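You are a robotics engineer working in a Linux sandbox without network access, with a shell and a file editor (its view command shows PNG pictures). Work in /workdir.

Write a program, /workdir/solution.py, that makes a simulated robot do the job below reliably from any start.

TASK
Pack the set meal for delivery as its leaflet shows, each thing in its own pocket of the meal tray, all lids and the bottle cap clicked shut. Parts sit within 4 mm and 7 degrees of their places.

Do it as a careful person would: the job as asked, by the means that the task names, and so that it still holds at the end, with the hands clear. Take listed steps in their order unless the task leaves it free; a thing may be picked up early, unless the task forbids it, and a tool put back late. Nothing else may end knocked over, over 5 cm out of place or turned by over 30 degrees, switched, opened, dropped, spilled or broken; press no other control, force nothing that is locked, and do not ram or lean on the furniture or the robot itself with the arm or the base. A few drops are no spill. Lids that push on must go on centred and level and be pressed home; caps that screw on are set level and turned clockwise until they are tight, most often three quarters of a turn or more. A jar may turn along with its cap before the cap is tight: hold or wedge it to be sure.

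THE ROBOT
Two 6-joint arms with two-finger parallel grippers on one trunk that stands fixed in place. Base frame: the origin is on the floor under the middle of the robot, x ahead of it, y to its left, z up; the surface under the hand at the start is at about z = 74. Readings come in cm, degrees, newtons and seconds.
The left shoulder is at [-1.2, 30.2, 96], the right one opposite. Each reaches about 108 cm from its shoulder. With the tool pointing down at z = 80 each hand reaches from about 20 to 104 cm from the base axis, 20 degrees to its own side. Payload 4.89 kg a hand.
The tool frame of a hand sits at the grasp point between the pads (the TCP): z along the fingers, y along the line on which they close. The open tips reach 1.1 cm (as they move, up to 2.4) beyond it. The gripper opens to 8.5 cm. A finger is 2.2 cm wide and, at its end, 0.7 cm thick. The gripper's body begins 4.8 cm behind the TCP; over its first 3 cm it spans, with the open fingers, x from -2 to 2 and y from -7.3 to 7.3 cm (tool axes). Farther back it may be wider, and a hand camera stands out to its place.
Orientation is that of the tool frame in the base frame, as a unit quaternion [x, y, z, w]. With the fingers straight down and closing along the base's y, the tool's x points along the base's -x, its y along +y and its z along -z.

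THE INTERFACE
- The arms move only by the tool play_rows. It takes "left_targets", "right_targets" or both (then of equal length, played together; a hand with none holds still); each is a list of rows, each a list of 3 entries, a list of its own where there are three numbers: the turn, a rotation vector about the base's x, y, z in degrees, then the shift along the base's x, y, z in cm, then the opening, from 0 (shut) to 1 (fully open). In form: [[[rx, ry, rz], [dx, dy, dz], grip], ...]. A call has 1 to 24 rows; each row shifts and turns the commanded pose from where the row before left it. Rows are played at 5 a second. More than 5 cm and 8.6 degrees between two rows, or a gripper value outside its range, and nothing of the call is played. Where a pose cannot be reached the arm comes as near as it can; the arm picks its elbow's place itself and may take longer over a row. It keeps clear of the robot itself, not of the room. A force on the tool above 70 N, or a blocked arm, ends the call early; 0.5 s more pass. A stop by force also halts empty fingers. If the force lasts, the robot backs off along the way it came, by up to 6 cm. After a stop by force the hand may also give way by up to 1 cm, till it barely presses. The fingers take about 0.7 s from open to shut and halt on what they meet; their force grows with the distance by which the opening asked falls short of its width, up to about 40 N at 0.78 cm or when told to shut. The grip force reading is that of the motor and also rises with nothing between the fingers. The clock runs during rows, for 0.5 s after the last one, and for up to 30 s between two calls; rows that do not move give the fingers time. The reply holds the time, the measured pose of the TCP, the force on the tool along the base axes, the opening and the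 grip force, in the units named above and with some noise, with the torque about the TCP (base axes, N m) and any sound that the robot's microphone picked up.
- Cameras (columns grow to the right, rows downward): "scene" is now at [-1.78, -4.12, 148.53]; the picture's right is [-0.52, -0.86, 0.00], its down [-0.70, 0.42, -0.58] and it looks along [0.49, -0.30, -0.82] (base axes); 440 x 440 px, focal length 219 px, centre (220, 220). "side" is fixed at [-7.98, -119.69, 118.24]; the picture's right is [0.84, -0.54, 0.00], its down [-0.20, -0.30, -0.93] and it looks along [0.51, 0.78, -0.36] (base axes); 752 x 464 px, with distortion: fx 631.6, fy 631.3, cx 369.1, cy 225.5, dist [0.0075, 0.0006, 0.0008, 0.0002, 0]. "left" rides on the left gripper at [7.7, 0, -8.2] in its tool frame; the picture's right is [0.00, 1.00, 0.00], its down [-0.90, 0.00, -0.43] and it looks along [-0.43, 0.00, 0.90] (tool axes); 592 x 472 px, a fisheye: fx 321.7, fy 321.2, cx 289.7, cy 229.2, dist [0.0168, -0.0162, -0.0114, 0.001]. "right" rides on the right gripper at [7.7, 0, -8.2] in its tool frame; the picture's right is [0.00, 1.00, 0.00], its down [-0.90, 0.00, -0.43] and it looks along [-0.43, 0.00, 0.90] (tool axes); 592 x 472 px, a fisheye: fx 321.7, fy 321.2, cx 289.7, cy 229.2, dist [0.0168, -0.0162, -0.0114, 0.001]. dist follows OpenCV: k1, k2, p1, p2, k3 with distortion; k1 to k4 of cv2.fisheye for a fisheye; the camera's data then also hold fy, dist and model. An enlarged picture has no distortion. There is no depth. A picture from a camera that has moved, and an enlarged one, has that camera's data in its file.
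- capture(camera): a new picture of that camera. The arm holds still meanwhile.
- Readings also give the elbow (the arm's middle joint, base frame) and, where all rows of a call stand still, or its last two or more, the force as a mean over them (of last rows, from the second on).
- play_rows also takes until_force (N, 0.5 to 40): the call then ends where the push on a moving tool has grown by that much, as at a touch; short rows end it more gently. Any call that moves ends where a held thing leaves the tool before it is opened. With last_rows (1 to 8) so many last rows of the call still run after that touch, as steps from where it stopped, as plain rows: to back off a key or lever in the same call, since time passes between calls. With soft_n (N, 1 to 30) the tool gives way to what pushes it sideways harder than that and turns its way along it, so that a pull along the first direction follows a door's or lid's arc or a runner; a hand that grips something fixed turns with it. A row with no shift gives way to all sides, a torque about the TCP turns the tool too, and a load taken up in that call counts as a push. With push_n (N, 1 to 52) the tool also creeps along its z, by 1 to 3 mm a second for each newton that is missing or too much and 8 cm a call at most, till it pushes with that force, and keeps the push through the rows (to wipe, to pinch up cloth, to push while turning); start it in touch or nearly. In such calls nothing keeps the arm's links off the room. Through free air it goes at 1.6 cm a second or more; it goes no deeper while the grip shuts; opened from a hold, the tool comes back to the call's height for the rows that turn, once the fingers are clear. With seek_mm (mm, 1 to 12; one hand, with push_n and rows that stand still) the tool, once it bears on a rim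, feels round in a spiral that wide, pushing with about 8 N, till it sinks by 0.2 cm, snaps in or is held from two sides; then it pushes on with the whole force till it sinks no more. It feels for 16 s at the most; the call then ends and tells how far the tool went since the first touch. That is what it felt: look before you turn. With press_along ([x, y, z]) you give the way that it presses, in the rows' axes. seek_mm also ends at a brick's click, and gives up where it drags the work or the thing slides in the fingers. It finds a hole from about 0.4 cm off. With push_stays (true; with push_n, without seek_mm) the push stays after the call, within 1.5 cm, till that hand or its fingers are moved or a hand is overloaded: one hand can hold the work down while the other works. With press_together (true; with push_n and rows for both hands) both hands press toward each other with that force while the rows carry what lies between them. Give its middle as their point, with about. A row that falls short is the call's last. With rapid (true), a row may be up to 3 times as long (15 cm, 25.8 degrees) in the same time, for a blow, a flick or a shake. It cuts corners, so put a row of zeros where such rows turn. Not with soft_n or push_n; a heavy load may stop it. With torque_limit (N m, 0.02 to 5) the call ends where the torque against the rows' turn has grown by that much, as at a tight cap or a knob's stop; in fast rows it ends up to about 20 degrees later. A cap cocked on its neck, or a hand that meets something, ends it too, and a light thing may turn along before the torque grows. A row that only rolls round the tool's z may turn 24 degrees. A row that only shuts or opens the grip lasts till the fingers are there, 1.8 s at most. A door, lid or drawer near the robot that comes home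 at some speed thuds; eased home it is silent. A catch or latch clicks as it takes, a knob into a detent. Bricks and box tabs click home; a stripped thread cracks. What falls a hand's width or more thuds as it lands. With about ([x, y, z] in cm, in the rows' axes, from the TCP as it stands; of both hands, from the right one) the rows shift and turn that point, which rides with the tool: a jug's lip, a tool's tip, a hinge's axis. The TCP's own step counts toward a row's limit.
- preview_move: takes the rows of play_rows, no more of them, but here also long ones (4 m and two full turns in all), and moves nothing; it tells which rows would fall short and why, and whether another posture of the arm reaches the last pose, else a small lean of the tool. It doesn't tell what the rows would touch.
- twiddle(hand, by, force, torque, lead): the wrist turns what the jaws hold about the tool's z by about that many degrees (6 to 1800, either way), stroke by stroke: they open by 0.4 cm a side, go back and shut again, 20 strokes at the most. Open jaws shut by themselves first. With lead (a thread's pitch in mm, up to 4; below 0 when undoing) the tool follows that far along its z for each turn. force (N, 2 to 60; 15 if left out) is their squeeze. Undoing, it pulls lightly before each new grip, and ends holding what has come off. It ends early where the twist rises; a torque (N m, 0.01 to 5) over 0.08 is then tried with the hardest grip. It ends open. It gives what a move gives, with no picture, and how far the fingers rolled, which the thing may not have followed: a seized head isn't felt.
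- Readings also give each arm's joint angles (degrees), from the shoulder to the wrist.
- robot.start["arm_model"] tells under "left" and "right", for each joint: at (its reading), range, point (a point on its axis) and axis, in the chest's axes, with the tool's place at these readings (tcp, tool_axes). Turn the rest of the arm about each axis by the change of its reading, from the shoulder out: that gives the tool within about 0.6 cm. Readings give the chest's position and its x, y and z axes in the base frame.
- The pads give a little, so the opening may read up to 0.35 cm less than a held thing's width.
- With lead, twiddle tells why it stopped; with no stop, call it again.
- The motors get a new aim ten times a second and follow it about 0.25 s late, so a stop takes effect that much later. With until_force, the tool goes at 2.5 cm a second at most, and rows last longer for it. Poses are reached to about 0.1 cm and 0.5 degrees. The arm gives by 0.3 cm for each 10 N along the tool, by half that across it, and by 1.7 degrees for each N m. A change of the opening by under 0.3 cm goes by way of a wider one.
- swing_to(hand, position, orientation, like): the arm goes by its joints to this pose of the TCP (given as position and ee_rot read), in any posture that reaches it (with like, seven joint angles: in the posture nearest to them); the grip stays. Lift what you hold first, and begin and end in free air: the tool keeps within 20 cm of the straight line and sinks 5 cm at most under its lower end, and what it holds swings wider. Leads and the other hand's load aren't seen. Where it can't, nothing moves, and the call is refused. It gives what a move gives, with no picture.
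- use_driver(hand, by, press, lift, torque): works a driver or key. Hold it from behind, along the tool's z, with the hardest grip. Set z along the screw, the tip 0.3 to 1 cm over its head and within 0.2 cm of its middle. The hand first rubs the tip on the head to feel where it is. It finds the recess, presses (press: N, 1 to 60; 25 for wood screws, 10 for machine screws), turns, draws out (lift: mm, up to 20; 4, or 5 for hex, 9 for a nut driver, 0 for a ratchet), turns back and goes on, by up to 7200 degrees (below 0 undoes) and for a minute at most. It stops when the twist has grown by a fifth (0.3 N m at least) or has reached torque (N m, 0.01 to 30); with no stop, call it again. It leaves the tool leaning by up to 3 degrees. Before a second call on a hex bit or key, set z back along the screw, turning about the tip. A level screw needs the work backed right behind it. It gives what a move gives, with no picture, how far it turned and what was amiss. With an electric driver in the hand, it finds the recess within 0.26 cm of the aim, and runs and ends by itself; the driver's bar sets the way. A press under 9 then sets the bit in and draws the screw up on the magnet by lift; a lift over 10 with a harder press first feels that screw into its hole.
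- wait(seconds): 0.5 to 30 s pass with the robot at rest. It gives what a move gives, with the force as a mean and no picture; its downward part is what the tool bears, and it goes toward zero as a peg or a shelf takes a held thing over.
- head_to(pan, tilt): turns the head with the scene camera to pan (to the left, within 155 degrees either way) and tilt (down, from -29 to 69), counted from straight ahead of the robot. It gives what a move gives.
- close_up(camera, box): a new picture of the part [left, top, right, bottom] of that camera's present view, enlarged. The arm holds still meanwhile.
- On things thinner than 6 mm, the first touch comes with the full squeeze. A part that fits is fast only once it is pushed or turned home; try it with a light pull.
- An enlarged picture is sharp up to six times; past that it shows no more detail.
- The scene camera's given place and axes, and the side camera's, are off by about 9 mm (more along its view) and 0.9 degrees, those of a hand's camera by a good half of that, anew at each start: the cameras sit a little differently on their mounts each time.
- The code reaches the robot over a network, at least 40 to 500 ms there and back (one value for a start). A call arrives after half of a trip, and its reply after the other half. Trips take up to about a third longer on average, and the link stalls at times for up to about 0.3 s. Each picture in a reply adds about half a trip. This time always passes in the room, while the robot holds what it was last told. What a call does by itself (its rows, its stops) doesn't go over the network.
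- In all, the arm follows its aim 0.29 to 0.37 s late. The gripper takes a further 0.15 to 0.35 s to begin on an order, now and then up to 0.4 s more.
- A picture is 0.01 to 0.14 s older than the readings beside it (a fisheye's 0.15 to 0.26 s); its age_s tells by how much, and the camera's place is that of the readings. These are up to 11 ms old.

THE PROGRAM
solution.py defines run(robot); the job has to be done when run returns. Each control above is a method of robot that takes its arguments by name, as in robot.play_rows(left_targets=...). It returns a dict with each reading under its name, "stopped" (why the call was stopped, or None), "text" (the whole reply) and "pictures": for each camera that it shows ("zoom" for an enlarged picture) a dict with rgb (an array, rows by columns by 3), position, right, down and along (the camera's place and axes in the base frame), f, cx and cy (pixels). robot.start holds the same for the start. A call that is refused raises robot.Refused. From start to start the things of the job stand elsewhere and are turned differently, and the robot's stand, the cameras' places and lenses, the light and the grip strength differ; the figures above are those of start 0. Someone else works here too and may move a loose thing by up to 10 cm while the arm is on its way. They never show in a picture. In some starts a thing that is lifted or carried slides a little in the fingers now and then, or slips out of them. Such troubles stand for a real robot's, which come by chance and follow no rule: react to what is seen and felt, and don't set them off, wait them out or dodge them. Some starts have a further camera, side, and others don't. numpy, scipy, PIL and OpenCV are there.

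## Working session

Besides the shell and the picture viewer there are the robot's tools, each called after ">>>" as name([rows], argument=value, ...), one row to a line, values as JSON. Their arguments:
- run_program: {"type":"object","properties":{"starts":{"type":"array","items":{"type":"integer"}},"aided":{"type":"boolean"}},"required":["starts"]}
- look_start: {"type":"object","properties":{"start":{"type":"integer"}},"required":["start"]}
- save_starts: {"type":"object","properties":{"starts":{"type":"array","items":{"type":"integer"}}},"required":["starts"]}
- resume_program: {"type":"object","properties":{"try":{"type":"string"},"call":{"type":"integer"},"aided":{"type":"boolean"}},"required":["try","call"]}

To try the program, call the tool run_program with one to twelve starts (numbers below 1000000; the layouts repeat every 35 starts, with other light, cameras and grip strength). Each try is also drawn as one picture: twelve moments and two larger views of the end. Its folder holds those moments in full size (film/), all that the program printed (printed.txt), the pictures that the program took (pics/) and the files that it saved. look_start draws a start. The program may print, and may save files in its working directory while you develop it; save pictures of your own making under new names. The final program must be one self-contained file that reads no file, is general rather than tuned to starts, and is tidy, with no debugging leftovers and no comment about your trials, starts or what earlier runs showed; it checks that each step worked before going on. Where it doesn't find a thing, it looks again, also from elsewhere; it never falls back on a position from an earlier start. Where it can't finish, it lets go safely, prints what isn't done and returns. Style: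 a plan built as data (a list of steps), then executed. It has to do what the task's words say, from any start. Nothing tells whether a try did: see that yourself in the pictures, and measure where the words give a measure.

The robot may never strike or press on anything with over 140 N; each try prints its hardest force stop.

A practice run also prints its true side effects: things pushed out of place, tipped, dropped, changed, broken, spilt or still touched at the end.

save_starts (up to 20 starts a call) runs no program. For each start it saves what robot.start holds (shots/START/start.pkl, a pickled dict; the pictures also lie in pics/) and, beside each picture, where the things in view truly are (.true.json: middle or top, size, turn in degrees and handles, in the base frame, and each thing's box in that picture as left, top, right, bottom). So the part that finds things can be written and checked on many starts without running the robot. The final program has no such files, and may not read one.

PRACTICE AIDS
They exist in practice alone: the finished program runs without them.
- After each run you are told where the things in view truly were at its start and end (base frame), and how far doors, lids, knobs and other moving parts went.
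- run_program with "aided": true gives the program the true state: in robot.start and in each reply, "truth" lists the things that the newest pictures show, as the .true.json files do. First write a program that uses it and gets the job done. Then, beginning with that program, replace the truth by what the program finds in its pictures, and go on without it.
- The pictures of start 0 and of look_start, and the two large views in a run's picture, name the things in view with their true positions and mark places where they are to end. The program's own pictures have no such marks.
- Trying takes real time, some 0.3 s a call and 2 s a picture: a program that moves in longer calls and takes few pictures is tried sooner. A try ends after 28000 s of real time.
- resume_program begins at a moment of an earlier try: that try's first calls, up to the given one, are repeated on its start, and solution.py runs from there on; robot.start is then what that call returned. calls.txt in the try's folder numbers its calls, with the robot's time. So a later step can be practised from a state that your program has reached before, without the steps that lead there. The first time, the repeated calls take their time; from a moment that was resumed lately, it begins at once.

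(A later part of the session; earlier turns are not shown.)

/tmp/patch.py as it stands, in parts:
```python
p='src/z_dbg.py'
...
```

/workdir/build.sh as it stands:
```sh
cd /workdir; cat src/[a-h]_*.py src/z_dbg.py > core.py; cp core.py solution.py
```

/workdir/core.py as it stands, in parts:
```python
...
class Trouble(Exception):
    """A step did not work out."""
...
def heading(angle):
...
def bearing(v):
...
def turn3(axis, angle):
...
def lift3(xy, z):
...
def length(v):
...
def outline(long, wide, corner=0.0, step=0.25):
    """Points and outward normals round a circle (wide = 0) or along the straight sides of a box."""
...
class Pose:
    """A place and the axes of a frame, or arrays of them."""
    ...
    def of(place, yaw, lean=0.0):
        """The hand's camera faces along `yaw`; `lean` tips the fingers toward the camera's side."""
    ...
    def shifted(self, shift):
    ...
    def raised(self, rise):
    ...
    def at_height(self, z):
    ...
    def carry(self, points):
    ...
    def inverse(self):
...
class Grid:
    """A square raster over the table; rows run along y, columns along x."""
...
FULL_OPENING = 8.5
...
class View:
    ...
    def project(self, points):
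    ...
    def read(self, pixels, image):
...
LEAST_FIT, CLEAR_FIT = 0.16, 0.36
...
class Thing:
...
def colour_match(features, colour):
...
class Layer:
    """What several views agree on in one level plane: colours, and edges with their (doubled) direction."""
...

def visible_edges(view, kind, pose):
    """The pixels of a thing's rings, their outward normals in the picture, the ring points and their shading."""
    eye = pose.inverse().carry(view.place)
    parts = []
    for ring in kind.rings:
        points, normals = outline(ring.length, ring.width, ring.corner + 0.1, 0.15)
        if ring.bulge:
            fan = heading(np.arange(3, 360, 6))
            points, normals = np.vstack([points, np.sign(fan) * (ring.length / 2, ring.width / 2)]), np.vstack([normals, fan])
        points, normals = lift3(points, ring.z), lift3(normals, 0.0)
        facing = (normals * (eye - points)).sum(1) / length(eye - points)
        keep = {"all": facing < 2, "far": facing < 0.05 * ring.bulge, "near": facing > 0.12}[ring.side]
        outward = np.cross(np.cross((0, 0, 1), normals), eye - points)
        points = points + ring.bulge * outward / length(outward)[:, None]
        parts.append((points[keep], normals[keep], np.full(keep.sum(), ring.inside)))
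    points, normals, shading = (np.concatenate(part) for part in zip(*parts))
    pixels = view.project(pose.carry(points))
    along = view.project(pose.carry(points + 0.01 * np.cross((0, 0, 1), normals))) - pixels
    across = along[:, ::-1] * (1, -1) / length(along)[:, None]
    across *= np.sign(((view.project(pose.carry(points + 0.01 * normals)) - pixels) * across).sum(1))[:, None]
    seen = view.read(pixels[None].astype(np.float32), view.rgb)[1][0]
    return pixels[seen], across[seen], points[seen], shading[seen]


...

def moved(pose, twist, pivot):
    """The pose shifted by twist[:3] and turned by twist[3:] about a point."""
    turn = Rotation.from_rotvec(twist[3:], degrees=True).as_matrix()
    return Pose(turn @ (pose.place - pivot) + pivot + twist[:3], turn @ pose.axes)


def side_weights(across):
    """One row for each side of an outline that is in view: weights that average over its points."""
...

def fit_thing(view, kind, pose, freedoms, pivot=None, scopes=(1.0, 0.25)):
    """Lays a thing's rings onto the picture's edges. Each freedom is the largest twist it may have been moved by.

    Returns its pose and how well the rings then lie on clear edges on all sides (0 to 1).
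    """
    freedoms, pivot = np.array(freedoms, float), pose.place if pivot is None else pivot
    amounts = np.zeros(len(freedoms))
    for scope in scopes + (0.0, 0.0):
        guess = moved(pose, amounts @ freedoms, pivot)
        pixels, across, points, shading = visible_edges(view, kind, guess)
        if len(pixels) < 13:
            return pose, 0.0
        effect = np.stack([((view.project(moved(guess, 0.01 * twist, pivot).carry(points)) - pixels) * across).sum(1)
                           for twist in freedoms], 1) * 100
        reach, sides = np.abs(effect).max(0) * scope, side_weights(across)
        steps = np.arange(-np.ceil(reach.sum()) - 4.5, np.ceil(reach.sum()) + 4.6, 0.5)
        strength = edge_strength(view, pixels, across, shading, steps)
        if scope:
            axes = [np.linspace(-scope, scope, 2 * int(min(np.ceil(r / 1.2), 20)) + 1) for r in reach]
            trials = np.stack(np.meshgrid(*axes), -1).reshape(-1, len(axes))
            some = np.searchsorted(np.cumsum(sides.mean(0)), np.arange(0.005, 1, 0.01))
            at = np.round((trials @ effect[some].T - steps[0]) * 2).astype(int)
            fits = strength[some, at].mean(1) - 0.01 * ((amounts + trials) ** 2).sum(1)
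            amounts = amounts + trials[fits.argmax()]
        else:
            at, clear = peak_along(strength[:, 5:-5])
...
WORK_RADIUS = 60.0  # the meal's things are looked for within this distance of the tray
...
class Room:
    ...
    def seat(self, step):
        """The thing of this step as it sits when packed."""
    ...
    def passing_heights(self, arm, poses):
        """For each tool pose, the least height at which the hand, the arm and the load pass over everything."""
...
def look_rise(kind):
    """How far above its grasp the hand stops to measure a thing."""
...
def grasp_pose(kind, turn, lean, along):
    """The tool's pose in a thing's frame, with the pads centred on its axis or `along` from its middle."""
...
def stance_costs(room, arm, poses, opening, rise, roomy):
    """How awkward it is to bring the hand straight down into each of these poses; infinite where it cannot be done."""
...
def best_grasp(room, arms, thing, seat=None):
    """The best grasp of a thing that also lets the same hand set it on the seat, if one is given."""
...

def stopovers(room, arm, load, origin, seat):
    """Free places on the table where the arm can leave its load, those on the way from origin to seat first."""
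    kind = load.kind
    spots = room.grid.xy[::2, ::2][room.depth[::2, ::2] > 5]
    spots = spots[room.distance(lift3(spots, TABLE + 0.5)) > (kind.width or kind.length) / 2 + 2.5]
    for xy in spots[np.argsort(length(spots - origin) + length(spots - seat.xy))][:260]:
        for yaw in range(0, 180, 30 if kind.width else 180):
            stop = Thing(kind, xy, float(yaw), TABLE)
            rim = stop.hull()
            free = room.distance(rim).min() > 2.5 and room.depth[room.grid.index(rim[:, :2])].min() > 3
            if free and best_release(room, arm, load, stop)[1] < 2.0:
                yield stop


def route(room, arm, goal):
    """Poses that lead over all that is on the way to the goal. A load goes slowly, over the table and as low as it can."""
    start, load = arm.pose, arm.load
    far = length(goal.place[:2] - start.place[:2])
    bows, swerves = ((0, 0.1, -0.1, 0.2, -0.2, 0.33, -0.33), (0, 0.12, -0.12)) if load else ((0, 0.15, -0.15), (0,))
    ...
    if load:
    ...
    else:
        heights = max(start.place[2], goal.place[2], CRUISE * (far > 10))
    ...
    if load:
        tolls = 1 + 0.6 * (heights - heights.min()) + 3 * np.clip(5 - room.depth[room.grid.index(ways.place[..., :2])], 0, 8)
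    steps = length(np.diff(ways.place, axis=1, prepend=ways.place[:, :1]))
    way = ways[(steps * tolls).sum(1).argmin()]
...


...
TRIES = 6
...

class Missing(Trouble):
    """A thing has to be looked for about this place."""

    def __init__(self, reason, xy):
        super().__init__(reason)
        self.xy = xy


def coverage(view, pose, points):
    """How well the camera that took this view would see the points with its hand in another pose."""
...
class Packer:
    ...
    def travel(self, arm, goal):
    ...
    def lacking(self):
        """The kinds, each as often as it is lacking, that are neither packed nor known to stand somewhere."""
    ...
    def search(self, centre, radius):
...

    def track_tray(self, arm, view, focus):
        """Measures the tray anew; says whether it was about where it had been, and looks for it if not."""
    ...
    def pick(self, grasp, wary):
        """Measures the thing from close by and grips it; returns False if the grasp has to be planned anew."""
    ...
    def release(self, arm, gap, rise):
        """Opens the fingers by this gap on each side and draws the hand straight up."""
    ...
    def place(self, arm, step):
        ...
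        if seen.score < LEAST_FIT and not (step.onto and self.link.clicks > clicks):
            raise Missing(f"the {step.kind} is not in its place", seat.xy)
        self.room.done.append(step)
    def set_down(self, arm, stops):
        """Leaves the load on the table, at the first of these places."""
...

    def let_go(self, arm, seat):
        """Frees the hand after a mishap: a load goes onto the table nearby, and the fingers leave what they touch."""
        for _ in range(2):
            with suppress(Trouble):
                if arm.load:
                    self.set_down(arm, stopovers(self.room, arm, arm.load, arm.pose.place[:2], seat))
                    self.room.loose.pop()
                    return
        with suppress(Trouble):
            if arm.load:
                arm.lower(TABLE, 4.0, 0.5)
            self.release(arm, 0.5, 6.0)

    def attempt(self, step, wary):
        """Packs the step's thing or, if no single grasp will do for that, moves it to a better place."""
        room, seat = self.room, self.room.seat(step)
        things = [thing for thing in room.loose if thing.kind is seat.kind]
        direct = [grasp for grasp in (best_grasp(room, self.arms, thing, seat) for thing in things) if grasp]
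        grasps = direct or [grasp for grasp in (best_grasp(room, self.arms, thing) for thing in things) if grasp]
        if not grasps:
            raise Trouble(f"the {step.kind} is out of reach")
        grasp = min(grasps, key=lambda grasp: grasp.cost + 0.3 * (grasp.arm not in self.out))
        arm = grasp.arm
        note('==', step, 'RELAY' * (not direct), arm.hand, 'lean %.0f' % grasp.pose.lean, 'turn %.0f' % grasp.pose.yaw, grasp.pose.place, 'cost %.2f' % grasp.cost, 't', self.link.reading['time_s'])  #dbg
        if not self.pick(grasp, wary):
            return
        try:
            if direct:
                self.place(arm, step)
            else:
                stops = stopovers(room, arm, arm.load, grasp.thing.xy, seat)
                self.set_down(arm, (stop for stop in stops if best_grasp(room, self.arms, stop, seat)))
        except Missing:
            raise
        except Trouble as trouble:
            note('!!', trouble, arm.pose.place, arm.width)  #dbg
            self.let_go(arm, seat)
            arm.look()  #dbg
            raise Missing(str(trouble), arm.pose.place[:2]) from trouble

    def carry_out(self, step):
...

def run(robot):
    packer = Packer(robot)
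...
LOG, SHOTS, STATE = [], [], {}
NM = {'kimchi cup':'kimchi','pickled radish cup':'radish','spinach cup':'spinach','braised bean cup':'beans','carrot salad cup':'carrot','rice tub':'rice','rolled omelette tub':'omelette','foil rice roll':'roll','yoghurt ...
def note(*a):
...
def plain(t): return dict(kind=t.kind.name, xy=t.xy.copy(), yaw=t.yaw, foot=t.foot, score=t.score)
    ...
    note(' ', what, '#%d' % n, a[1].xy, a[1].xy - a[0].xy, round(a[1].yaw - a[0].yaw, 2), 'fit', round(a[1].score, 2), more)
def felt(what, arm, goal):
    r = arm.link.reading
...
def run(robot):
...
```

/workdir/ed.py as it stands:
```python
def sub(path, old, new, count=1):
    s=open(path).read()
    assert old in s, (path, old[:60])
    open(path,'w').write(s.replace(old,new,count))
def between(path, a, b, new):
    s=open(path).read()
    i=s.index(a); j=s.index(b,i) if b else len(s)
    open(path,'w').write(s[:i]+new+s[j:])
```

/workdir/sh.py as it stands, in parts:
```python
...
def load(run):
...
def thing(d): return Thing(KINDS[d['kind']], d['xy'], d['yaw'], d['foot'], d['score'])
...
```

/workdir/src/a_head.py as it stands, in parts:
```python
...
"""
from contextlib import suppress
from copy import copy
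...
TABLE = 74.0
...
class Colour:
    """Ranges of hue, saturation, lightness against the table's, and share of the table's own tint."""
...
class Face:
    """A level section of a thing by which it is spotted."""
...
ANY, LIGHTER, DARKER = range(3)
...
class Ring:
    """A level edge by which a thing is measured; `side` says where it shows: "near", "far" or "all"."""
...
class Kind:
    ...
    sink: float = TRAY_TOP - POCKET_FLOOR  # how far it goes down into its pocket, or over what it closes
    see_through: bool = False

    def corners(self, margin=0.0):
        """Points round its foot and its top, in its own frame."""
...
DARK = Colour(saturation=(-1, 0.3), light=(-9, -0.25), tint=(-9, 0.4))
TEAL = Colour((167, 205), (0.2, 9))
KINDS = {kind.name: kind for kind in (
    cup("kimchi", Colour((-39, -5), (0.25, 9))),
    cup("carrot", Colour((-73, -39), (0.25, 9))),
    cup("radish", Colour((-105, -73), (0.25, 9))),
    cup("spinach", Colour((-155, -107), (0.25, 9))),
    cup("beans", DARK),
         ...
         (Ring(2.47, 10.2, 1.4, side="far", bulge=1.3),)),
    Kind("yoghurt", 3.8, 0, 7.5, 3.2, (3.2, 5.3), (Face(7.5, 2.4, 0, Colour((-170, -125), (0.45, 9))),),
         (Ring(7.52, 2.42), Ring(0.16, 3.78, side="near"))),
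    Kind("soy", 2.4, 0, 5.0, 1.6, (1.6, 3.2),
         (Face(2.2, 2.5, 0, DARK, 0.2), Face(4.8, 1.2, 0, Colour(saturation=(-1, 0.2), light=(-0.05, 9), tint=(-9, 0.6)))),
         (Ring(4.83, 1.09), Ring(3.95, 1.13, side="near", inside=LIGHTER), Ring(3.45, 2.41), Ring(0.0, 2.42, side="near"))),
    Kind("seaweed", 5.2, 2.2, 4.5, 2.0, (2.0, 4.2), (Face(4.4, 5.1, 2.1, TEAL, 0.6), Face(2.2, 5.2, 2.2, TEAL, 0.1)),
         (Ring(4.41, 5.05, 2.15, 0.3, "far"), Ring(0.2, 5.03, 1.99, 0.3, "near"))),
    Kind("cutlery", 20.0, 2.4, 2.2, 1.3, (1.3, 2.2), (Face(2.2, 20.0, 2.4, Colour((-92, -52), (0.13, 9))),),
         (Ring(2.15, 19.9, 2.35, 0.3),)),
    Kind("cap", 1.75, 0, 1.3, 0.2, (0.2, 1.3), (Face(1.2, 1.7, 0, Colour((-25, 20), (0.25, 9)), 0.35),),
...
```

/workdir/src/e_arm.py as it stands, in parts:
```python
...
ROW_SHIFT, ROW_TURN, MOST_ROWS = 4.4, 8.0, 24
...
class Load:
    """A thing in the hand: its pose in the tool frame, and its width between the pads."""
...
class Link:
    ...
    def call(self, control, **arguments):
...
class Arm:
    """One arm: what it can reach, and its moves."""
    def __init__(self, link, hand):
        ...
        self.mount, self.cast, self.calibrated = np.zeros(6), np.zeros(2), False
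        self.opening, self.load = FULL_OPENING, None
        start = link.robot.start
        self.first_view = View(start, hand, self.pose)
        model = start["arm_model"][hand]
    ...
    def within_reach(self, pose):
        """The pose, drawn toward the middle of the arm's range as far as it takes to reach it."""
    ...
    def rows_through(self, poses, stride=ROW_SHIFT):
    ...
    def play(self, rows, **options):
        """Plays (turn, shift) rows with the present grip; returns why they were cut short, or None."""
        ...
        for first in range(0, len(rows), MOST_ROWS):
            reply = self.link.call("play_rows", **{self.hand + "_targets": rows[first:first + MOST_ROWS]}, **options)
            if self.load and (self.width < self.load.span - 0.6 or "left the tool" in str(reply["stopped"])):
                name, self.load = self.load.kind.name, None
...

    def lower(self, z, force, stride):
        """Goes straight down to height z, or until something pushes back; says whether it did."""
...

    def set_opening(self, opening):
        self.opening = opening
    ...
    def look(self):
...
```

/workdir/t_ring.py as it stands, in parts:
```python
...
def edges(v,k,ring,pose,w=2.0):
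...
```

View /tmp/a.png

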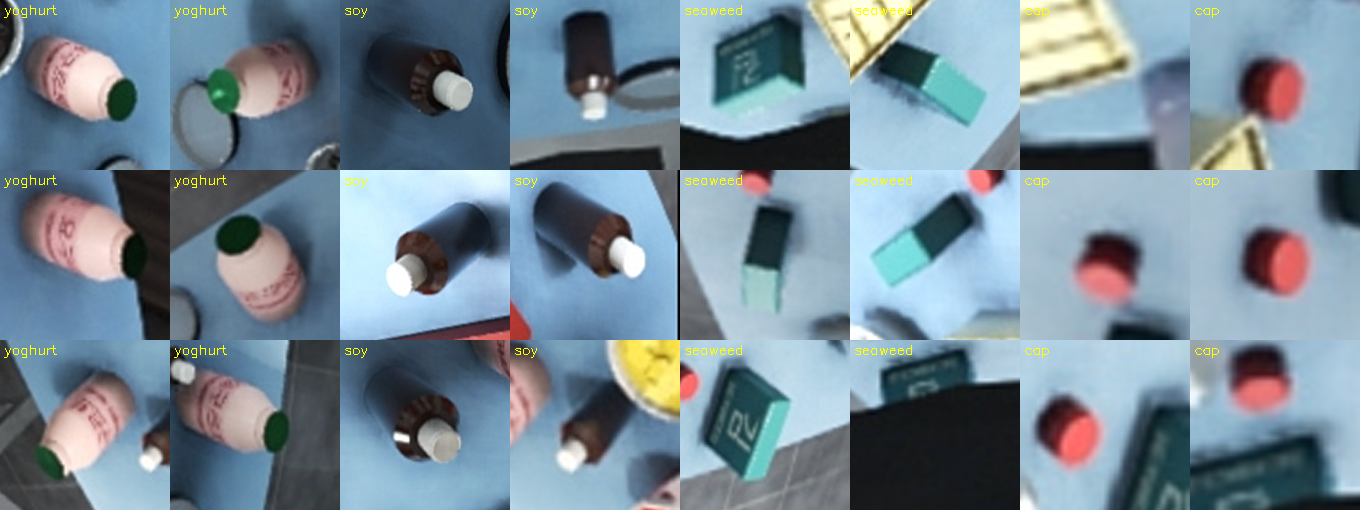

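```bash
cd /workdir && cp -r src old/src_015 && python - <<'EOF'
from ed import *
D='src/d_find.py'
between(D,'def fit_thing(','        if scope:','''def fit_thing(views, kind, pose, freedoms, pivot=None, scopes=(1.0, 0.25)):
    """Lays a thing's rings onto the pictures' edges. Each freedom is the largest twist it may have been moved by.

    Returns its pose and how well the rings then lie on clear edges on all sides (0 to 1).
    """
    freedoms, pivot = np.array(freedoms, float), pose.place if pivot is None else pivot
    amounts = np.zeros(len(freedoms))
    for scope in scopes + (0.0, 0.0):
        guess = moved(pose, amounts @ freedoms, pivot)
        traces = [trace for trace in (Trace(view, kind, guess) for view in views) if len(trace.pixels) > 12]
        if not traces:
            return pose, 0.0
        nudged = [moved(guess, 0.01 * twist, pivot) for twist in freedoms]
        effect = 100 * np.hstack([[trace.offsets(other) for other in nudged] for trace in traces]).T
        reach, sides = np.abs(effect).max(0) * scope, side_weights(np.vstack([trace.across for trace in traces]))
        steps = np.arange(-np.ceil(reach.sum()) - 4.5, np.ceil(reach.sum()) + 4.6, 0.5)
        strength = np.vstack([trace.strength(steps) for trace in traces])
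''')
between(D,'def visible_edges(','def moved(','''class Trace:
    """A thing's rings as one view should show them: their points, pixels, outward normals in the picture, and shading."""

    def __init__(self, view, kind, pose):
        eye, parts = pose.inverse().carry(view.place), []
        for ring in kind.rings:
            points, normals = outline(ring.length, ring.width, ring.corner + 0.1, 0.15)
            if ring.bulge:
                fan = heading(np.arange(3, 360, 6))
                points, normals = np.vstack([points, np.sign(fan) * (ring.length / 2, ring.width / 2)]), np.vstack([normals, fan])
            points, normals = lift3(points, ring.z), lift3(normals, 0.0)
            facing = (normals * (eye - points)).sum(1) / length(eye - points)
            keep = {"all": facing < 2, "far": facing < 0.05 * ring.bulge, "near": facing > 0.12}[ring.side]
            outward = np.cross(np.cross((0, 0, 1), normals), eye - points)
            points = points + ring.bulge * outward / length(outward)[:, None]
            parts.append((points[keep], normals[keep], np.full(keep.sum(), ring.inside)))
        points, normals, shading = (np.concatenate(part) for part in zip(*parts))
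        pixels = view.project(pose.carry(points))
        along = view.project(pose.carry(points + 0.01 * np.cross((0, 0, 1), normals))) - pixels
        across = along[:, ::-1] * (1, -1) / length(along)[:, None]
        across *= np.sign(((view.project(pose.carry(points + 0.01 * normals)) - pixels) * across).sum(1))[:, None]
        seen = view.read(pixels[None].astype(np.float32), view.rgb)[1][0]
        self.view, self.points, self.pixels, self.across, self.shading = view, points[seen], pixels[seen], across[seen], shading[seen]

    def offsets(self, pose):
        """How many pixels outward each point would lie with the thing in another pose."""
        return ((self.view.project(pose.carry(self.points)) - self.pixels) * self.across).sum(1)

    def strength(self, steps):
        """How clear an edge of the right shading is (0 to 1), at these pixel steps along each normal."""
        lines = self.pixels[:, None] + self.across[:, None] * steps[:, None]
        along = self.across[:, None, ::-1] * (1, -1)
        rgb = sum(self.view.read((lines + k * along).astype(np.float32), self.view.rgb)[0] for k in (-1.5, 0, 1.5)) / 3
        slope = ndimage.gaussian_filter1d(np.sqrt(rgb + 10), 1.6, axis=1, order=1) / (steps[1] - steps[0])
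        outward = slope.sum(-1) / 3 ** 0.5
        strength = np.choose(self.shading[:, None], [length(slope), -outward, outward]).clip(0)
        return strength / (strength + 0.55)


''')
s=open(D).read().replace('fit_thing(view, kind','fit_thing([view], kind'); open(D,'w').write(s)
open('src/d_find2.py','w').write('''

# ---------------------------------------------------------------- things that have fallen

FALL_RADIUS = 13.0
LEAST_FALLEN_FIT, LEAST_LYING_MATCH = 0.22, 0.35
ON_ITS_SIDE = turn3("x", 90)


class Block:
    """Layers one above another: what several views agree on in the space over a part of the table."""
    RISE = 0.3

    def __init__(self, views, centre, half):
        self.grid = Grid(centre, half, 0.25)
        layers = [Layer(views, self.grid, TABLE + self.RISE * k) for k in range(42)]
        self.edges = np.array([cv2.GaussianBlur(layer.edges, (0, 0), 0.7) for layer in layers])
        self.colours, self.seen = np.array([layer.colours for layer in layers]), np.array([layer.seen for layer in layers])

    def index(self, poses, points):
        points = poses.place[:, None] + points @ poses.axes.swapaxes(1, 2)
        levels = np.round((points[..., 2] - TABLE) / self.RISE).astype(int)
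        return np.clip(levels, 0, len(self.seen) - 1), *self.grid.index(points[..., :2])

    def matcher(self, kind, lying):
        """A function that tells how well a thing's faces, or its sides, fit in each of many poses (0 to 1)."""
        parts = []
        for face in kind.sides if lying else kind.faces:
            def own(flat, face=face):
                return lift3(flat, kind.width / 2) @ ON_ITS_SIDE + (0, 0, face.z) if lying else lift3(flat, face.z)

            rim, normals = outline(face.length, face.width, step=(face.length + face.width) / 14)
            margin = 0.25 * (face.width or face.length)
            coloured = colour_match(self.colours, face.colour) * self.seen
            parts.append((face, coloured, own(rim), own(rim + normals) - own(rim),
                          own(0.6 * rim[::2]), own((rim + margin * normals)[1::2])))

        def match(poses):
            score = 1.0
            for face, coloured, rim, normals, core, halo in parts:
                double = heading(2 * bearing(normals @ poses.axes.swapaxes(1, 2)))
                crisp = np.maximum((self.edges[self.index(poses, rim)] * double).sum(2).mean(1), 0)
                blob = coloured[self.index(poses, core)].mean(1) - 0.5 * face.apart * coloured[self.index(poses, halo)].mean(1)
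                score *= crisp if kind.see_through else crisp ** face.crisp * np.maximum(blob, 0.03) ** (1 - face.crisp)
            return score ** (1 / len(parts))
        return match


def guess_poses(block, kind, lying, known):
    """The likeliest poses of a thing that may lean any way and rest at any height, with their matches, best first."""
    random, match = np.random.default_rng(0), block.matcher(kind, lying)
    rest, middle = ON_ITS_SIDE if lying else np.eye(3), np.array([0, 0, kind.height / 2 if lying else kind.faces[0].z])
    lowest = TABLE + ((kind.width or kind.length) / 2 if lying else middle[2]) - 0.3
    tipping = np.degrees(np.arcsin(np.minimum(4.5 / np.array([kind.width or kind.length, kind.length]), 0.7)))
    low = np.r_[block.grid.centre - FALL_RADIUS, lowest, -180, -tipping[::-1]]
    high = np.r_[block.grid.centre + FALL_RADIUS, lowest + 5.5, 180, tipping[::-1]]

    def poses_of(x):
        axes = Rotation.from_euler("ZYX", x[:, 3:], degrees=True).as_matrix() @ rest
        return Pose(x[:, :3] - axes @ middle, axes)

    def scores_of(x):
        poses = poses_of(x)
        feet = (poses.place[:, 2, None] + poses.axes[:, 2] @ kind.corners()[::2].T).min(1)
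        apart = [length(poses.place - thing.pose.place) > 1.5 for thing in known if thing.kind is kind]
        return match(poses) * np.all([feet > TABLE - 0.6] + apart, 0)

    def best_of(x):
        x = np.clip(x, low, high)
        return x[np.arange(len(x)), scores_of(x.reshape(-1, 6)).reshape(len(x), -1).argmax(1)]

    guesses = np.vstack([best_of(random.uniform(low, high, (20, 1500, 6))) for _ in range(20)])
    for spread in np.geomspace(1.0, 0.12, 10):
        jitter = random.normal(size=(len(guesses), 60, 6)) * spread * np.r_[0.8, 0.8, 0.8, 60 / kind.length, tipping[::-1] / 3]
        jitter[:, 0] = 0
        guesses = best_of(guesses[:, None] + jitter)
    scores, found = scores_of(guesses), []
    for _ in range(12):
        best = scores.argmax()
        found.append((poses_of(guesses)[best], scores[best]))
        scores[length(guesses[:, :3] - guesses[best, :3]) < 0.7] = -1
    return found


def find_fallen(views, kind, centre, known):
    """The pose of a thing that has fallen about this place, or None."""
    block, fits = Block(views, centre, FALL_RADIUS + kind.length / 2), []
    for pose, match in guess_poses(block, kind, False, known):
        pivot = pose.carry(np.array([0, 0, kind.faces[0].z]))
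        shifts, turns = 0.4 * np.eye(6)[:3], np.hstack([np.zeros((3, 3)), pose.axes.T])[:3 if kind.width else 2]
        pose, _ = fit_thing(views, kind, pose, shifts, pivot, scopes=(1.0,))
        for _ in range(2):
            pose, fit = fit_thing(views, kind, pose, np.vstack([shifts, 5 * turns]), pivot, scopes=())
        if all(length(pose.place - thing.pose.place) > 1.5 for thing in known if thing.kind is kind):
            fits.append((fit * match, fit, pose))
    _, fit, pose = max(fits, key=lambda fit: fit[0], default=(0, 0, None))
    lying, match = guess_poses(block, kind, True, known)[0] if kind.sides else (None, 0)
    tag_fallen(kind, len(views), centre, known, sorted(fits, key=lambda f: -f[0]), lying, match)  #dbg
    if match > LEAST_LYING_MATCH and fit < CLEAR_FIT:
        return lying
    return pose if fit > LEAST_FALLEN_FIT else None
''')
A='src/a_head.py'
sub(A,'''    see_through: bool = False
''','''    see_through: bool = False
    sides: tuple = ()  # upright sections, each as long as the thing is across, by which it is spotted when it lies
''')
between(A,'    Kind("yoghurt"','    Kind("cutlery"','''    Kind("yoghurt", 3.8, 0, 7.5, 3.2, (3.2, 5.3), (Face(7.5, 2.4, 0, Colour((-170, -125), (0.45, 9))),),
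         (Ring(7.52, 2.42), Ring(0.16, 3.78, side="near")),
         sides=(Face(2.7, 3.9, 5.4, PINK), Face(6.9, 2.4, 1.2, PINK))),
    Kind("soy", 2.4, 0, 5.0, 1.6, (1.6, 3.2), (Face(2.2, 2.5, 0, DARK, 0.2), Face(4.8, 1.2, 0, WHITE)),
         (Ring(4.83, 1.09), Ring(3.95, 1.13, side="near", inside=LIGHTER), Ring(3.45, 2.41), Ring(0.0, 2.42, side="near")),
         sides=(Face(1.8, 2.5, 3.6, DARK), Face(4.4, 1.15, 0.9, WHITE))),
    Kind("seaweed", 5.2, 2.2, 4.5, 2.0, (2.0, 4.2), (Face(4.4, 5.1, 2.1, TEAL, 0.6), Face(2.2, 5.2, 2.2, TEAL, 0.1)),
         (Ring(4.41, 5.05, 2.15, 0.3, "far"), Ring(0.2, 5.03, 1.99, 0.3, "near")), sides=(Face(2.25, 5.15, 4.45, TEAL, 0.7),)),
''')
sub(A,'TEAL = Colour(','WHITE = Colour(saturation=(-1, 0.2), light=(-0.05, 9), tint=(-9, 0.6))\nPINK = Colour((-60, 20), (0.04, 0.6), (-0.5, 9))\nTEAL = Colour(')

G='src/g_plan.py'
sub(G,'def stopovers(','''def rescue_grasp(room, arms, kind, pose):
    """The best grasp of a thing that leans or lies in this pose: the arm, the tool's pose, the span and the opening."""
    best = (np.inf, None)
    for turn in [0, 90] if 0 < kind.width and kind.length < 7 else [0]:
        span, tools, costs = kind.span(turn), [], []
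        for lean in (0, 15, -15, 30, -30) + (52, 60, 68) * bool(kind.sides):
            held = grasp_pose(kind, turn, lean, 0.0)
            for spin in range(0, 360, 180 if kind.width else 10):
                tool = pose @ Pose(np.zeros(3), turn3("z", spin)) @ held
                roll = np.degrees(np.arcsin(abs(tool.axes[2, 1])))
                if roll < 35 and -42 < tool.lean < 64:
                    for rise in (0.0, 0.25, 0.5) + (1.0,) * (kind.height > 3):
                        tools.append(tool.raised(rise))
                        costs.append(0.02 * abs(lean) + 0.03 * abs(tool.lean) + 0.08 * roll + 6 * rise / kind.height)
        for arm in [arm for arm in arms if arm.calibrated and tools]:
            for gap, extra in ((0.9, 0.0), (0.5, 1.0)):
                total = stance_costs(room, arm, tools, span + 2 * gap, 5.0, 0.25) + costs + extra
                if total.min() < best[0]:
                    best = (total.min(), (arm, tools[total.argmin()], span, span + 2 * gap))
    if not best[1]:
        raise Trouble(f"the {kind.name} has fallen where it cannot be gripped")
    return best[1]


def stopovers(''')
sub(G,'''        tolls = 1 + 0.6 * (heights - heights.min()) + 3 * np.clip(5 - room.depth[room.grid.index(ways.place[..., :2])], 0, 8)
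''','''        xy = ways.place[..., :2]
        tolls = (1 + 0.6 * (heights - heights.min()) + np.clip(3 - room.tray.gap(xy), 0, 3)
                 + 3 * np.clip(5 - room.depth[room.grid.index(xy)], 0, 8))
''')

E='src/e_arm.py'
between(E,'    def lower(','    def set_opening','''    def feel(self, goal, force, stride):
        """Goes straight to a pose, or until something pushes back; says whether it did."""
        return bool(self.play(self.rows_through([goal], stride), until_force=force))

    def lower(self, z, force, stride):
        return self.feel(self.pose.at_height(z), force, stride)

''')

H='src/h_work.py'
between(H,'class Missing','def coverage','''class Missing(Trouble):
    """A thing has to be looked for about this place; it may have fallen there."""

    def __init__(self, reason, xy, fallen=False):
        super().__init__(reason)
        self.xy, self.fallen = xy, fallen


''')
sub(H,'''    def track_tray(''','''    def look_round(self, centre):
        """Close views of a place from all sides."""
        arms = [arm for arm in self.arms if arm.calibrated]
        arm = min(arms, key=lambda arm: length(centre - arm.base[:2]) - 10 * (arm in self.out))
        outward, views = bearing(centre - arm.base[:2]), []
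        for turn, lean in ((-145, 0), (-72, 0), (0, 0), (72, 0), (145, 0)):
            pose = arm.within_reach(Pose.of(lift3(centre, TABLE + 16), outward + turn, lean))
            pose = pose.at_height(max(pose.place[2], self.room.passing_heights(arm, pose)))
            self.travel(arm, arm.within_reach(pose))
            if arm.opening < FULL_OPENING:
                arm.set_opening(FULL_OPENING)
            views.append(arm.look())
        return views

    def track_tray(''')
sub(H,'''raise Missing(f"the {step.kind} is not in its place", seat.xy)''','''raise Missing(f"the {step.kind} is not in its place", seat.xy, True)''')
between(H,'    def let_go(','    def attempt(','''    def let_go(self, arm, seat):
        """Frees the hand after a mishap: a load goes onto the table nearby, and the fingers leave what they touch."""
        with suppress(Trouble):
            if arm.load:
                self.set_down(arm, stopovers(self.room, arm, arm.load, arm.pose.place[:2], seat))
                self.room.loose.pop()
                return
        with suppress(Trouble):
            if arm.load:
                arm.lower(TABLE, 4.0, 0.5)
            self.release(arm, 0.5, 6.0)

    @contextmanager
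    def carrying(self, arm, seat):
        """Whatever goes wrong with a load leaves the hand free and the thing to be looked for."""
        try:
            yield
        except Missing:
            raise
        except Trouble as trouble:
            note('!!', trouble, arm.pose.place, arm.width)  #dbg
            behind = 0 if arm.load else 5.0 * arm.course
            self.let_go(arm, seat)
            raise Missing(str(trouble), arm.pose.place[:2] - behind, True) from trouble

    def move_nearer(self, arm, seat):
        """Leaves the load on the table where one grasp will do to pack it."""
        stops = stopovers(self.room, arm, arm.load, arm.pose.place[:2], seat)
        self.set_down(arm, (stop for stop in stops if best_grasp(self.room, self.arms, stop, seat)))

    def recover(self, seat, centre):
        """Finds a thing that has fallen. If it leans or lies, or rests on something, it is stood on the table again."""
        room, kind = self.room, seat.kind
        pose = find_fallen(self.look_round(centre), kind, centre, room.loose + room.packed)
        if not pose:
            return
        if pose.axes[2, 2] > np.cos(np.radians(8)) and pose.place[2] < TABLE + 0.5 and room.tray.gap(pose.place[:2]) > 0:
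            room.loose.append(Thing(kind, pose.place[:2], float(bearing(pose.axes[:2, 0])), TABLE))
            return
        arm, goal, span, opening = rescue_grasp(room, self.arms, kind, pose)
        note('  rescue', arm.hand, goal.place, 'yaw %.0f lean %.0f roll %.2f' % (goal.yaw, goal.lean, goal.axes[2, 1]), span, opening)  #dbg
        above = goal.shifted(-look_rise(kind) * goal.axes[:, 2])
        self.travel(arm, arm.within_reach(above.raised(3.0)))
        arm.opening = opening
        arm.follow([above], rest=4)
        arm.look()  #dbg
        if arm.feel(goal, 5.0, 0.3):
            arm.follow([arm.pose.raised(0.1)])
        arm.set_opening(0.0)
        felt('rescued w %.2f' % arm.width, arm, goal)  #dbg
        with self.carrying(arm, seat):
            if abs(arm.width - span) > 0.6:
                raise Trouble(f"the fallen {kind.name} was not gripped")
            arm.load = Load(kind, arm.pose.inverse() @ pose, arm.width)
            arm.follow([arm.pose.raised(2.5)], 0.8, 0)
            arm.look()  #dbg
            self.move_nearer(arm, seat)

''')
between(H,'        if not self.pick(grasp, wary):','def run(','''        if self.pick(grasp, wary):
            with self.carrying(arm, seat):
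                if direct:
                    self.place(arm, step)
                else:
                    self.move_nearer(arm, seat)

    def carry_out(self, step):
        """Tries a step till it is done. A lost thing is looked for where it was last, and then everywhere."""
        room, kind, lost = self.room, KINDS[step.kind], None
        for count in range(TRIES):
            try:
                if lost and lost.fallen:
                    self.recover(room.seat(step), lost.xy)
                if lost and kind in self.lacking():
                    self.search(lost.xy, 14.0)
                lost = None
                if all(thing.kind is not kind for thing in room.loose):
                    self.search(room.tray.xy, WORK_RADIUS)
                if all(thing.kind is not kind for thing in room.loose):
                    print(f"{step}: the {step.kind} is not in sight")
                    return
                self.attempt(step, count == 0)
            except Trouble as trouble:
                print(f"{step}: {trouble}")
                note('!!', trouble)  #dbg
                lost = trouble if isinstance(trouble, Missing) else None
            if step in room.done:
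                return


''')
sub(A,'from contextlib import suppress','from contextlib import contextmanager, suppress')
sub(E,'''        self.opening, self.load = FULL_OPENING, None
''','''        self.opening, self.load = FULL_OPENING, None
        self.course = np.zeros(2)  # the way it last went over the table, as a vector no longer than 1
''')
sub(E,'''            reply = self.link.call("play_rows"''','''            before = self.pose.place[:2]
            reply = self.link.call("play_rows"''')
sub(E,'''            if self.load and (self.width''','''            shift = self.pose.place[:2] - before
            self.course = shift / max(length(shift), 5.0)
            if self.load and (self.width''')
s=open('src/z_dbg.py').read()
s=s.replace("def felt(","""def tag_fallen(kind, n, centre, known, fits, lying, match):
    P = lambda p: (p.place, p.axes)
    if not SHOTS: return
    SHOTS[-1]['tags'].append(('fallen', kind.name, n, centre, [plain(t) for t in known], [(a, b, P(p)) for a, b, p in fits], lying and P(lying), match))
    tilt = lambda p: round(float(np.degrees(np.arccos(np.clip(p.axes[2, 2], -1, 1)))))
    mid = lambda p: p.carry(np.array([0, 0, kind.height / 2]))
    note('  fallen #%d' % (len(SHOTS) - 1), kind.name, 'about', centre, [(round(a / max(b, 1e-6), 2), round(b, 2), mid(p).round(1).tolist(), tilt(p)) for a, b, p in fits[:2]], lying and ('lying', round(match, 2), mid(lying).round(1).tolist(), tilt(lying)))
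    for s in SHOTS[-n:]:
        T = [t for t in s['truth'] or [] if NM.get(t['name']) == kind.name and length(np.array(t['centre'][:2]) - centre) < 20 and all(length(k.xy - t['centre'][:2]) > 1 for k in known if k.kind is kind)]
        if T: note('      truth', [(t['centre'], t['tilt'], t['yaw']) for t in T]); break
def felt(""")
open('src/z_dbg.py','w').write(s)
open('src/z_drop.py','w').write('''

# practice only: lets things fall on purpose, to exercise the recovery
import os, random as _random
_follow, _aim = Arm.follow, Packer.aim
DROP = dict(rng=None, seen=set(), now=None, chance=0.4)
def aim(self, arm, step, nudge):
    if DROP['rng'] is None: DROP['rng'] = _random.Random(int(1000 * abs(self.room.tray.xy.sum())))
    if step not in DROP['seen']:
        DROP['seen'].add(step)
        if DROP['rng'].random() < CHANCE.get(step.kind, CHANCE['']): DROP['now'] = self.room
    return _aim(self, arm, step, nudge)
def follow(self, poses, stride=ROW_SHIFT, rest=1):
    room = DROP['now']
    if not (room and self.load): return _follow(self, poses, stride, rest)
    DROP['now'] = None
    near = [k for k, p in enumerate(poses) if room.tray.gap(p.place[:2]) < 2.5 and k > 1] or [len(poses) - 1]
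    k = max(DROP['rng'].choice(near) - 2, 0)
    rows = self.rows_through(poses[:k + 6], stride); n = len(self.rows_through(poses[:k + 1], stride))
    g = min((self.load.span + 2.0) / 8.5, 1)
    rows = [[np.round(t, 4).tolist(), np.round(s, 4).tolist(), 0 if i < n else g] for i, (t, s) in enumerate(rows)]
    before = self.pose.place[:2]
    while rows:
        m = len(rows) % 24 or 24
        self.link.call('play_rows', **{self.hand + '_targets': rows[:m]}); rows = rows[m:]
    shift = self.pose.place[:2] - before; self.course = shift / max(length(shift), 5.0)
    name, self.load, self.opening = self.load.kind.name, None, self.width
    raise Trouble('DROP ' + name)
CHANCE = {'': 0.35}
Arm.follow, Packer.aim = follow, aim
''')
open('build.sh','w').write('cd /workdir; cat src/[a-h]_*.py src/z_dbg.py > core.py; cp core.py solution.py; [ -n "$1" ] && cat src/z_drop.py >> solution.py; true\n')
EOF
sh build.sh drop; python lint.py; grep -n "visible_edges\|edge_strength" *.py | grep -v "^core\|^solution" | cut -c1-60
cat > t_fall0.py <<'EOF'
import time; from sh import *
import core
d=load('015_start0'); r=d['room']; V=[mk(s,r['mounts'][s['hand']],r['casts'][s['hand']]) for s in d['shots'][:5]]
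L=[thing(x) for x in r['loose']]
for t in L:
    if length(t.xy-r['tray'][0])>29: continue
    t0=time.time(); SHOTS.append(dict(tags=[],truth=None)); p=find_fallen(V,t.kind,t.xy+(3,-4),[k for k in L if k is not t]); print(t.xy,LOG[-1],'%.1fs'%(time.time()-t0))
EOF
OPENBLAS_NUM_THREADS=1 python t_fall0.py
```

```text
undefined set()
unused []
t_ring.py:27:    try: px,ac,pts,shd=visible_edges(v,replace(
t_ring.py:30:    steps=np.arange(-w-2.5,w+2.6,0.5); st=edge_
[ 30.06 -22.43]   fallen #0 radish about [ 33.06 -26.43] [(np.float64(0.89), 0.47, [29.9, -22.6, 75.9], 1), (np.float64(0.85), 0.47, [29.9, -22.6, 75.9], 1)] None 8.4s
[ 30.81 -40.68]   fallen #1 carrot about [ 33.81 -44.68] [(np.float64(0.92), 0.53, [30.9, -40.6, 75.9], 1), (np.float64(0.87), 0.31, [31.3, -40.7, 76.5], 12)] None 8.9s
[ 39.81 -16.93]   fallen #2 beans about [ 42.81 -20.93] [(np.float64(0.94), 0.44, [39.7, -17.1, 75.8], 8), (np.float64(0.92), 0.44, [39.7, -17.1, 75.8], 8)] None 8.6s
[ 57.81 -17.18]   fallen #3 spinach about [ 60.81 -21.18] [(np.float64(0.79), 0.48, [57.6, -17.3, 75.9], 1), (np.float64(0.79), 0.4, [57.7, -17.5, 75.6], 6)] None 8.1s
[ 51.31 -62.18]   fallen #4 rice about [ 54.31 -66.18] [(np.float64(0.7), 0.37, [51.5, -62.2, 76.0], 1), (np.float64(0.79), 0.32, [51.4, -62.0, 75.6], 4)] None 6.8s
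[ 49.06 -16.68]   fallen #5 cup lid about [ 52.06 -20.68] [(np.float64(0.77), 0.5, [48.9, -16.6, 74.4], 1), (np.float64(0.78), 0.32, [39.4, -17.0, 76.6], 10)] None 7.9s
[ 41.56 -61.93]   fallen #6 tub lid about [ 44.56 -65.93] [(np.float64(0.66), 0.63, [41.7, -62.0, 74.4], 3), (np.float64(0.64), 0.63, [41.7, -62.0, 74.4], 3)] None 6.4s
```

```bash
cd /workdir && python - <<'EOF'
from ed import *
D='src/d_find2.py'
sub(D,'def guess_poses(','''def vacant(kind, poses, known):
    """For each pose, whether a thing could be there without being inside another, or being one that is known."""
    middle = poses.place + poses.axes[..., 2] * kind.height / 2
    free = (poses.place[..., 2, None] + poses.axes[..., 2, :] @ kind.corners()[::2].T).min(-1) > TABLE - 0.6
    for thing in known:
        free &= (thing.gap(middle[..., :2]) > -0.4) | (middle[..., 2] > thing.top - 0.25)
        if thing.kind is kind:
            free &= length(poses.place - thing.pose.place) > 1.5
    return free


def guess_poses(''')
between(D,'        feet = (poses.place[:, 2, None]','    def best_of','''        return match(poses) * vacant(kind, poses, known)

''')
sub(D,'''        if all(length(pose.place - thing.pose.place) > 1.5 for thing in known if thing.kind is kind):''','''        if vacant(kind, pose, known):''')
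sub(D,'''    block, fits = Block(views, centre, FALL_RADIUS + kind.length / 2), []
''','''    block, fits = Block(views, centre, FALL_RADIUS + kind.length / 2), []
    known = [thing for thing in known if thing.gap(centre) < 1.5 * FALL_RADIUS]
''')
sub('src/z_dbg.py','(round(a / max(b, 1e-6), 2), round(b, 2)','(round(float(a / max(b, 1e-6)), 2), round(b, 2)')
EOF
sh build.sh drop; python lint.py; OPENBLAS_NUM_THREADS=1 python t_fall0.py | tail -2
```

```text
undefined set()
unused []
[ 49.06 -16.68]   fallen #5 cup lid about [ 52.06 -20.68] [(0.77, 0.5, [48.9, -16.6, 74.4], 1), (0.66, 0.35, [57.2, -7.5, 78.2], 1)] None 8.4s
[ 41.56 -61.93]   fallen #6 tub lid about [ 44.56 -65.93] [(0.67, 0.63, [41.7, -62.0, 74.4], 3), (0.64, 0.63, [41.7, -62.0, 74.4], 3)] None 7.4s
```

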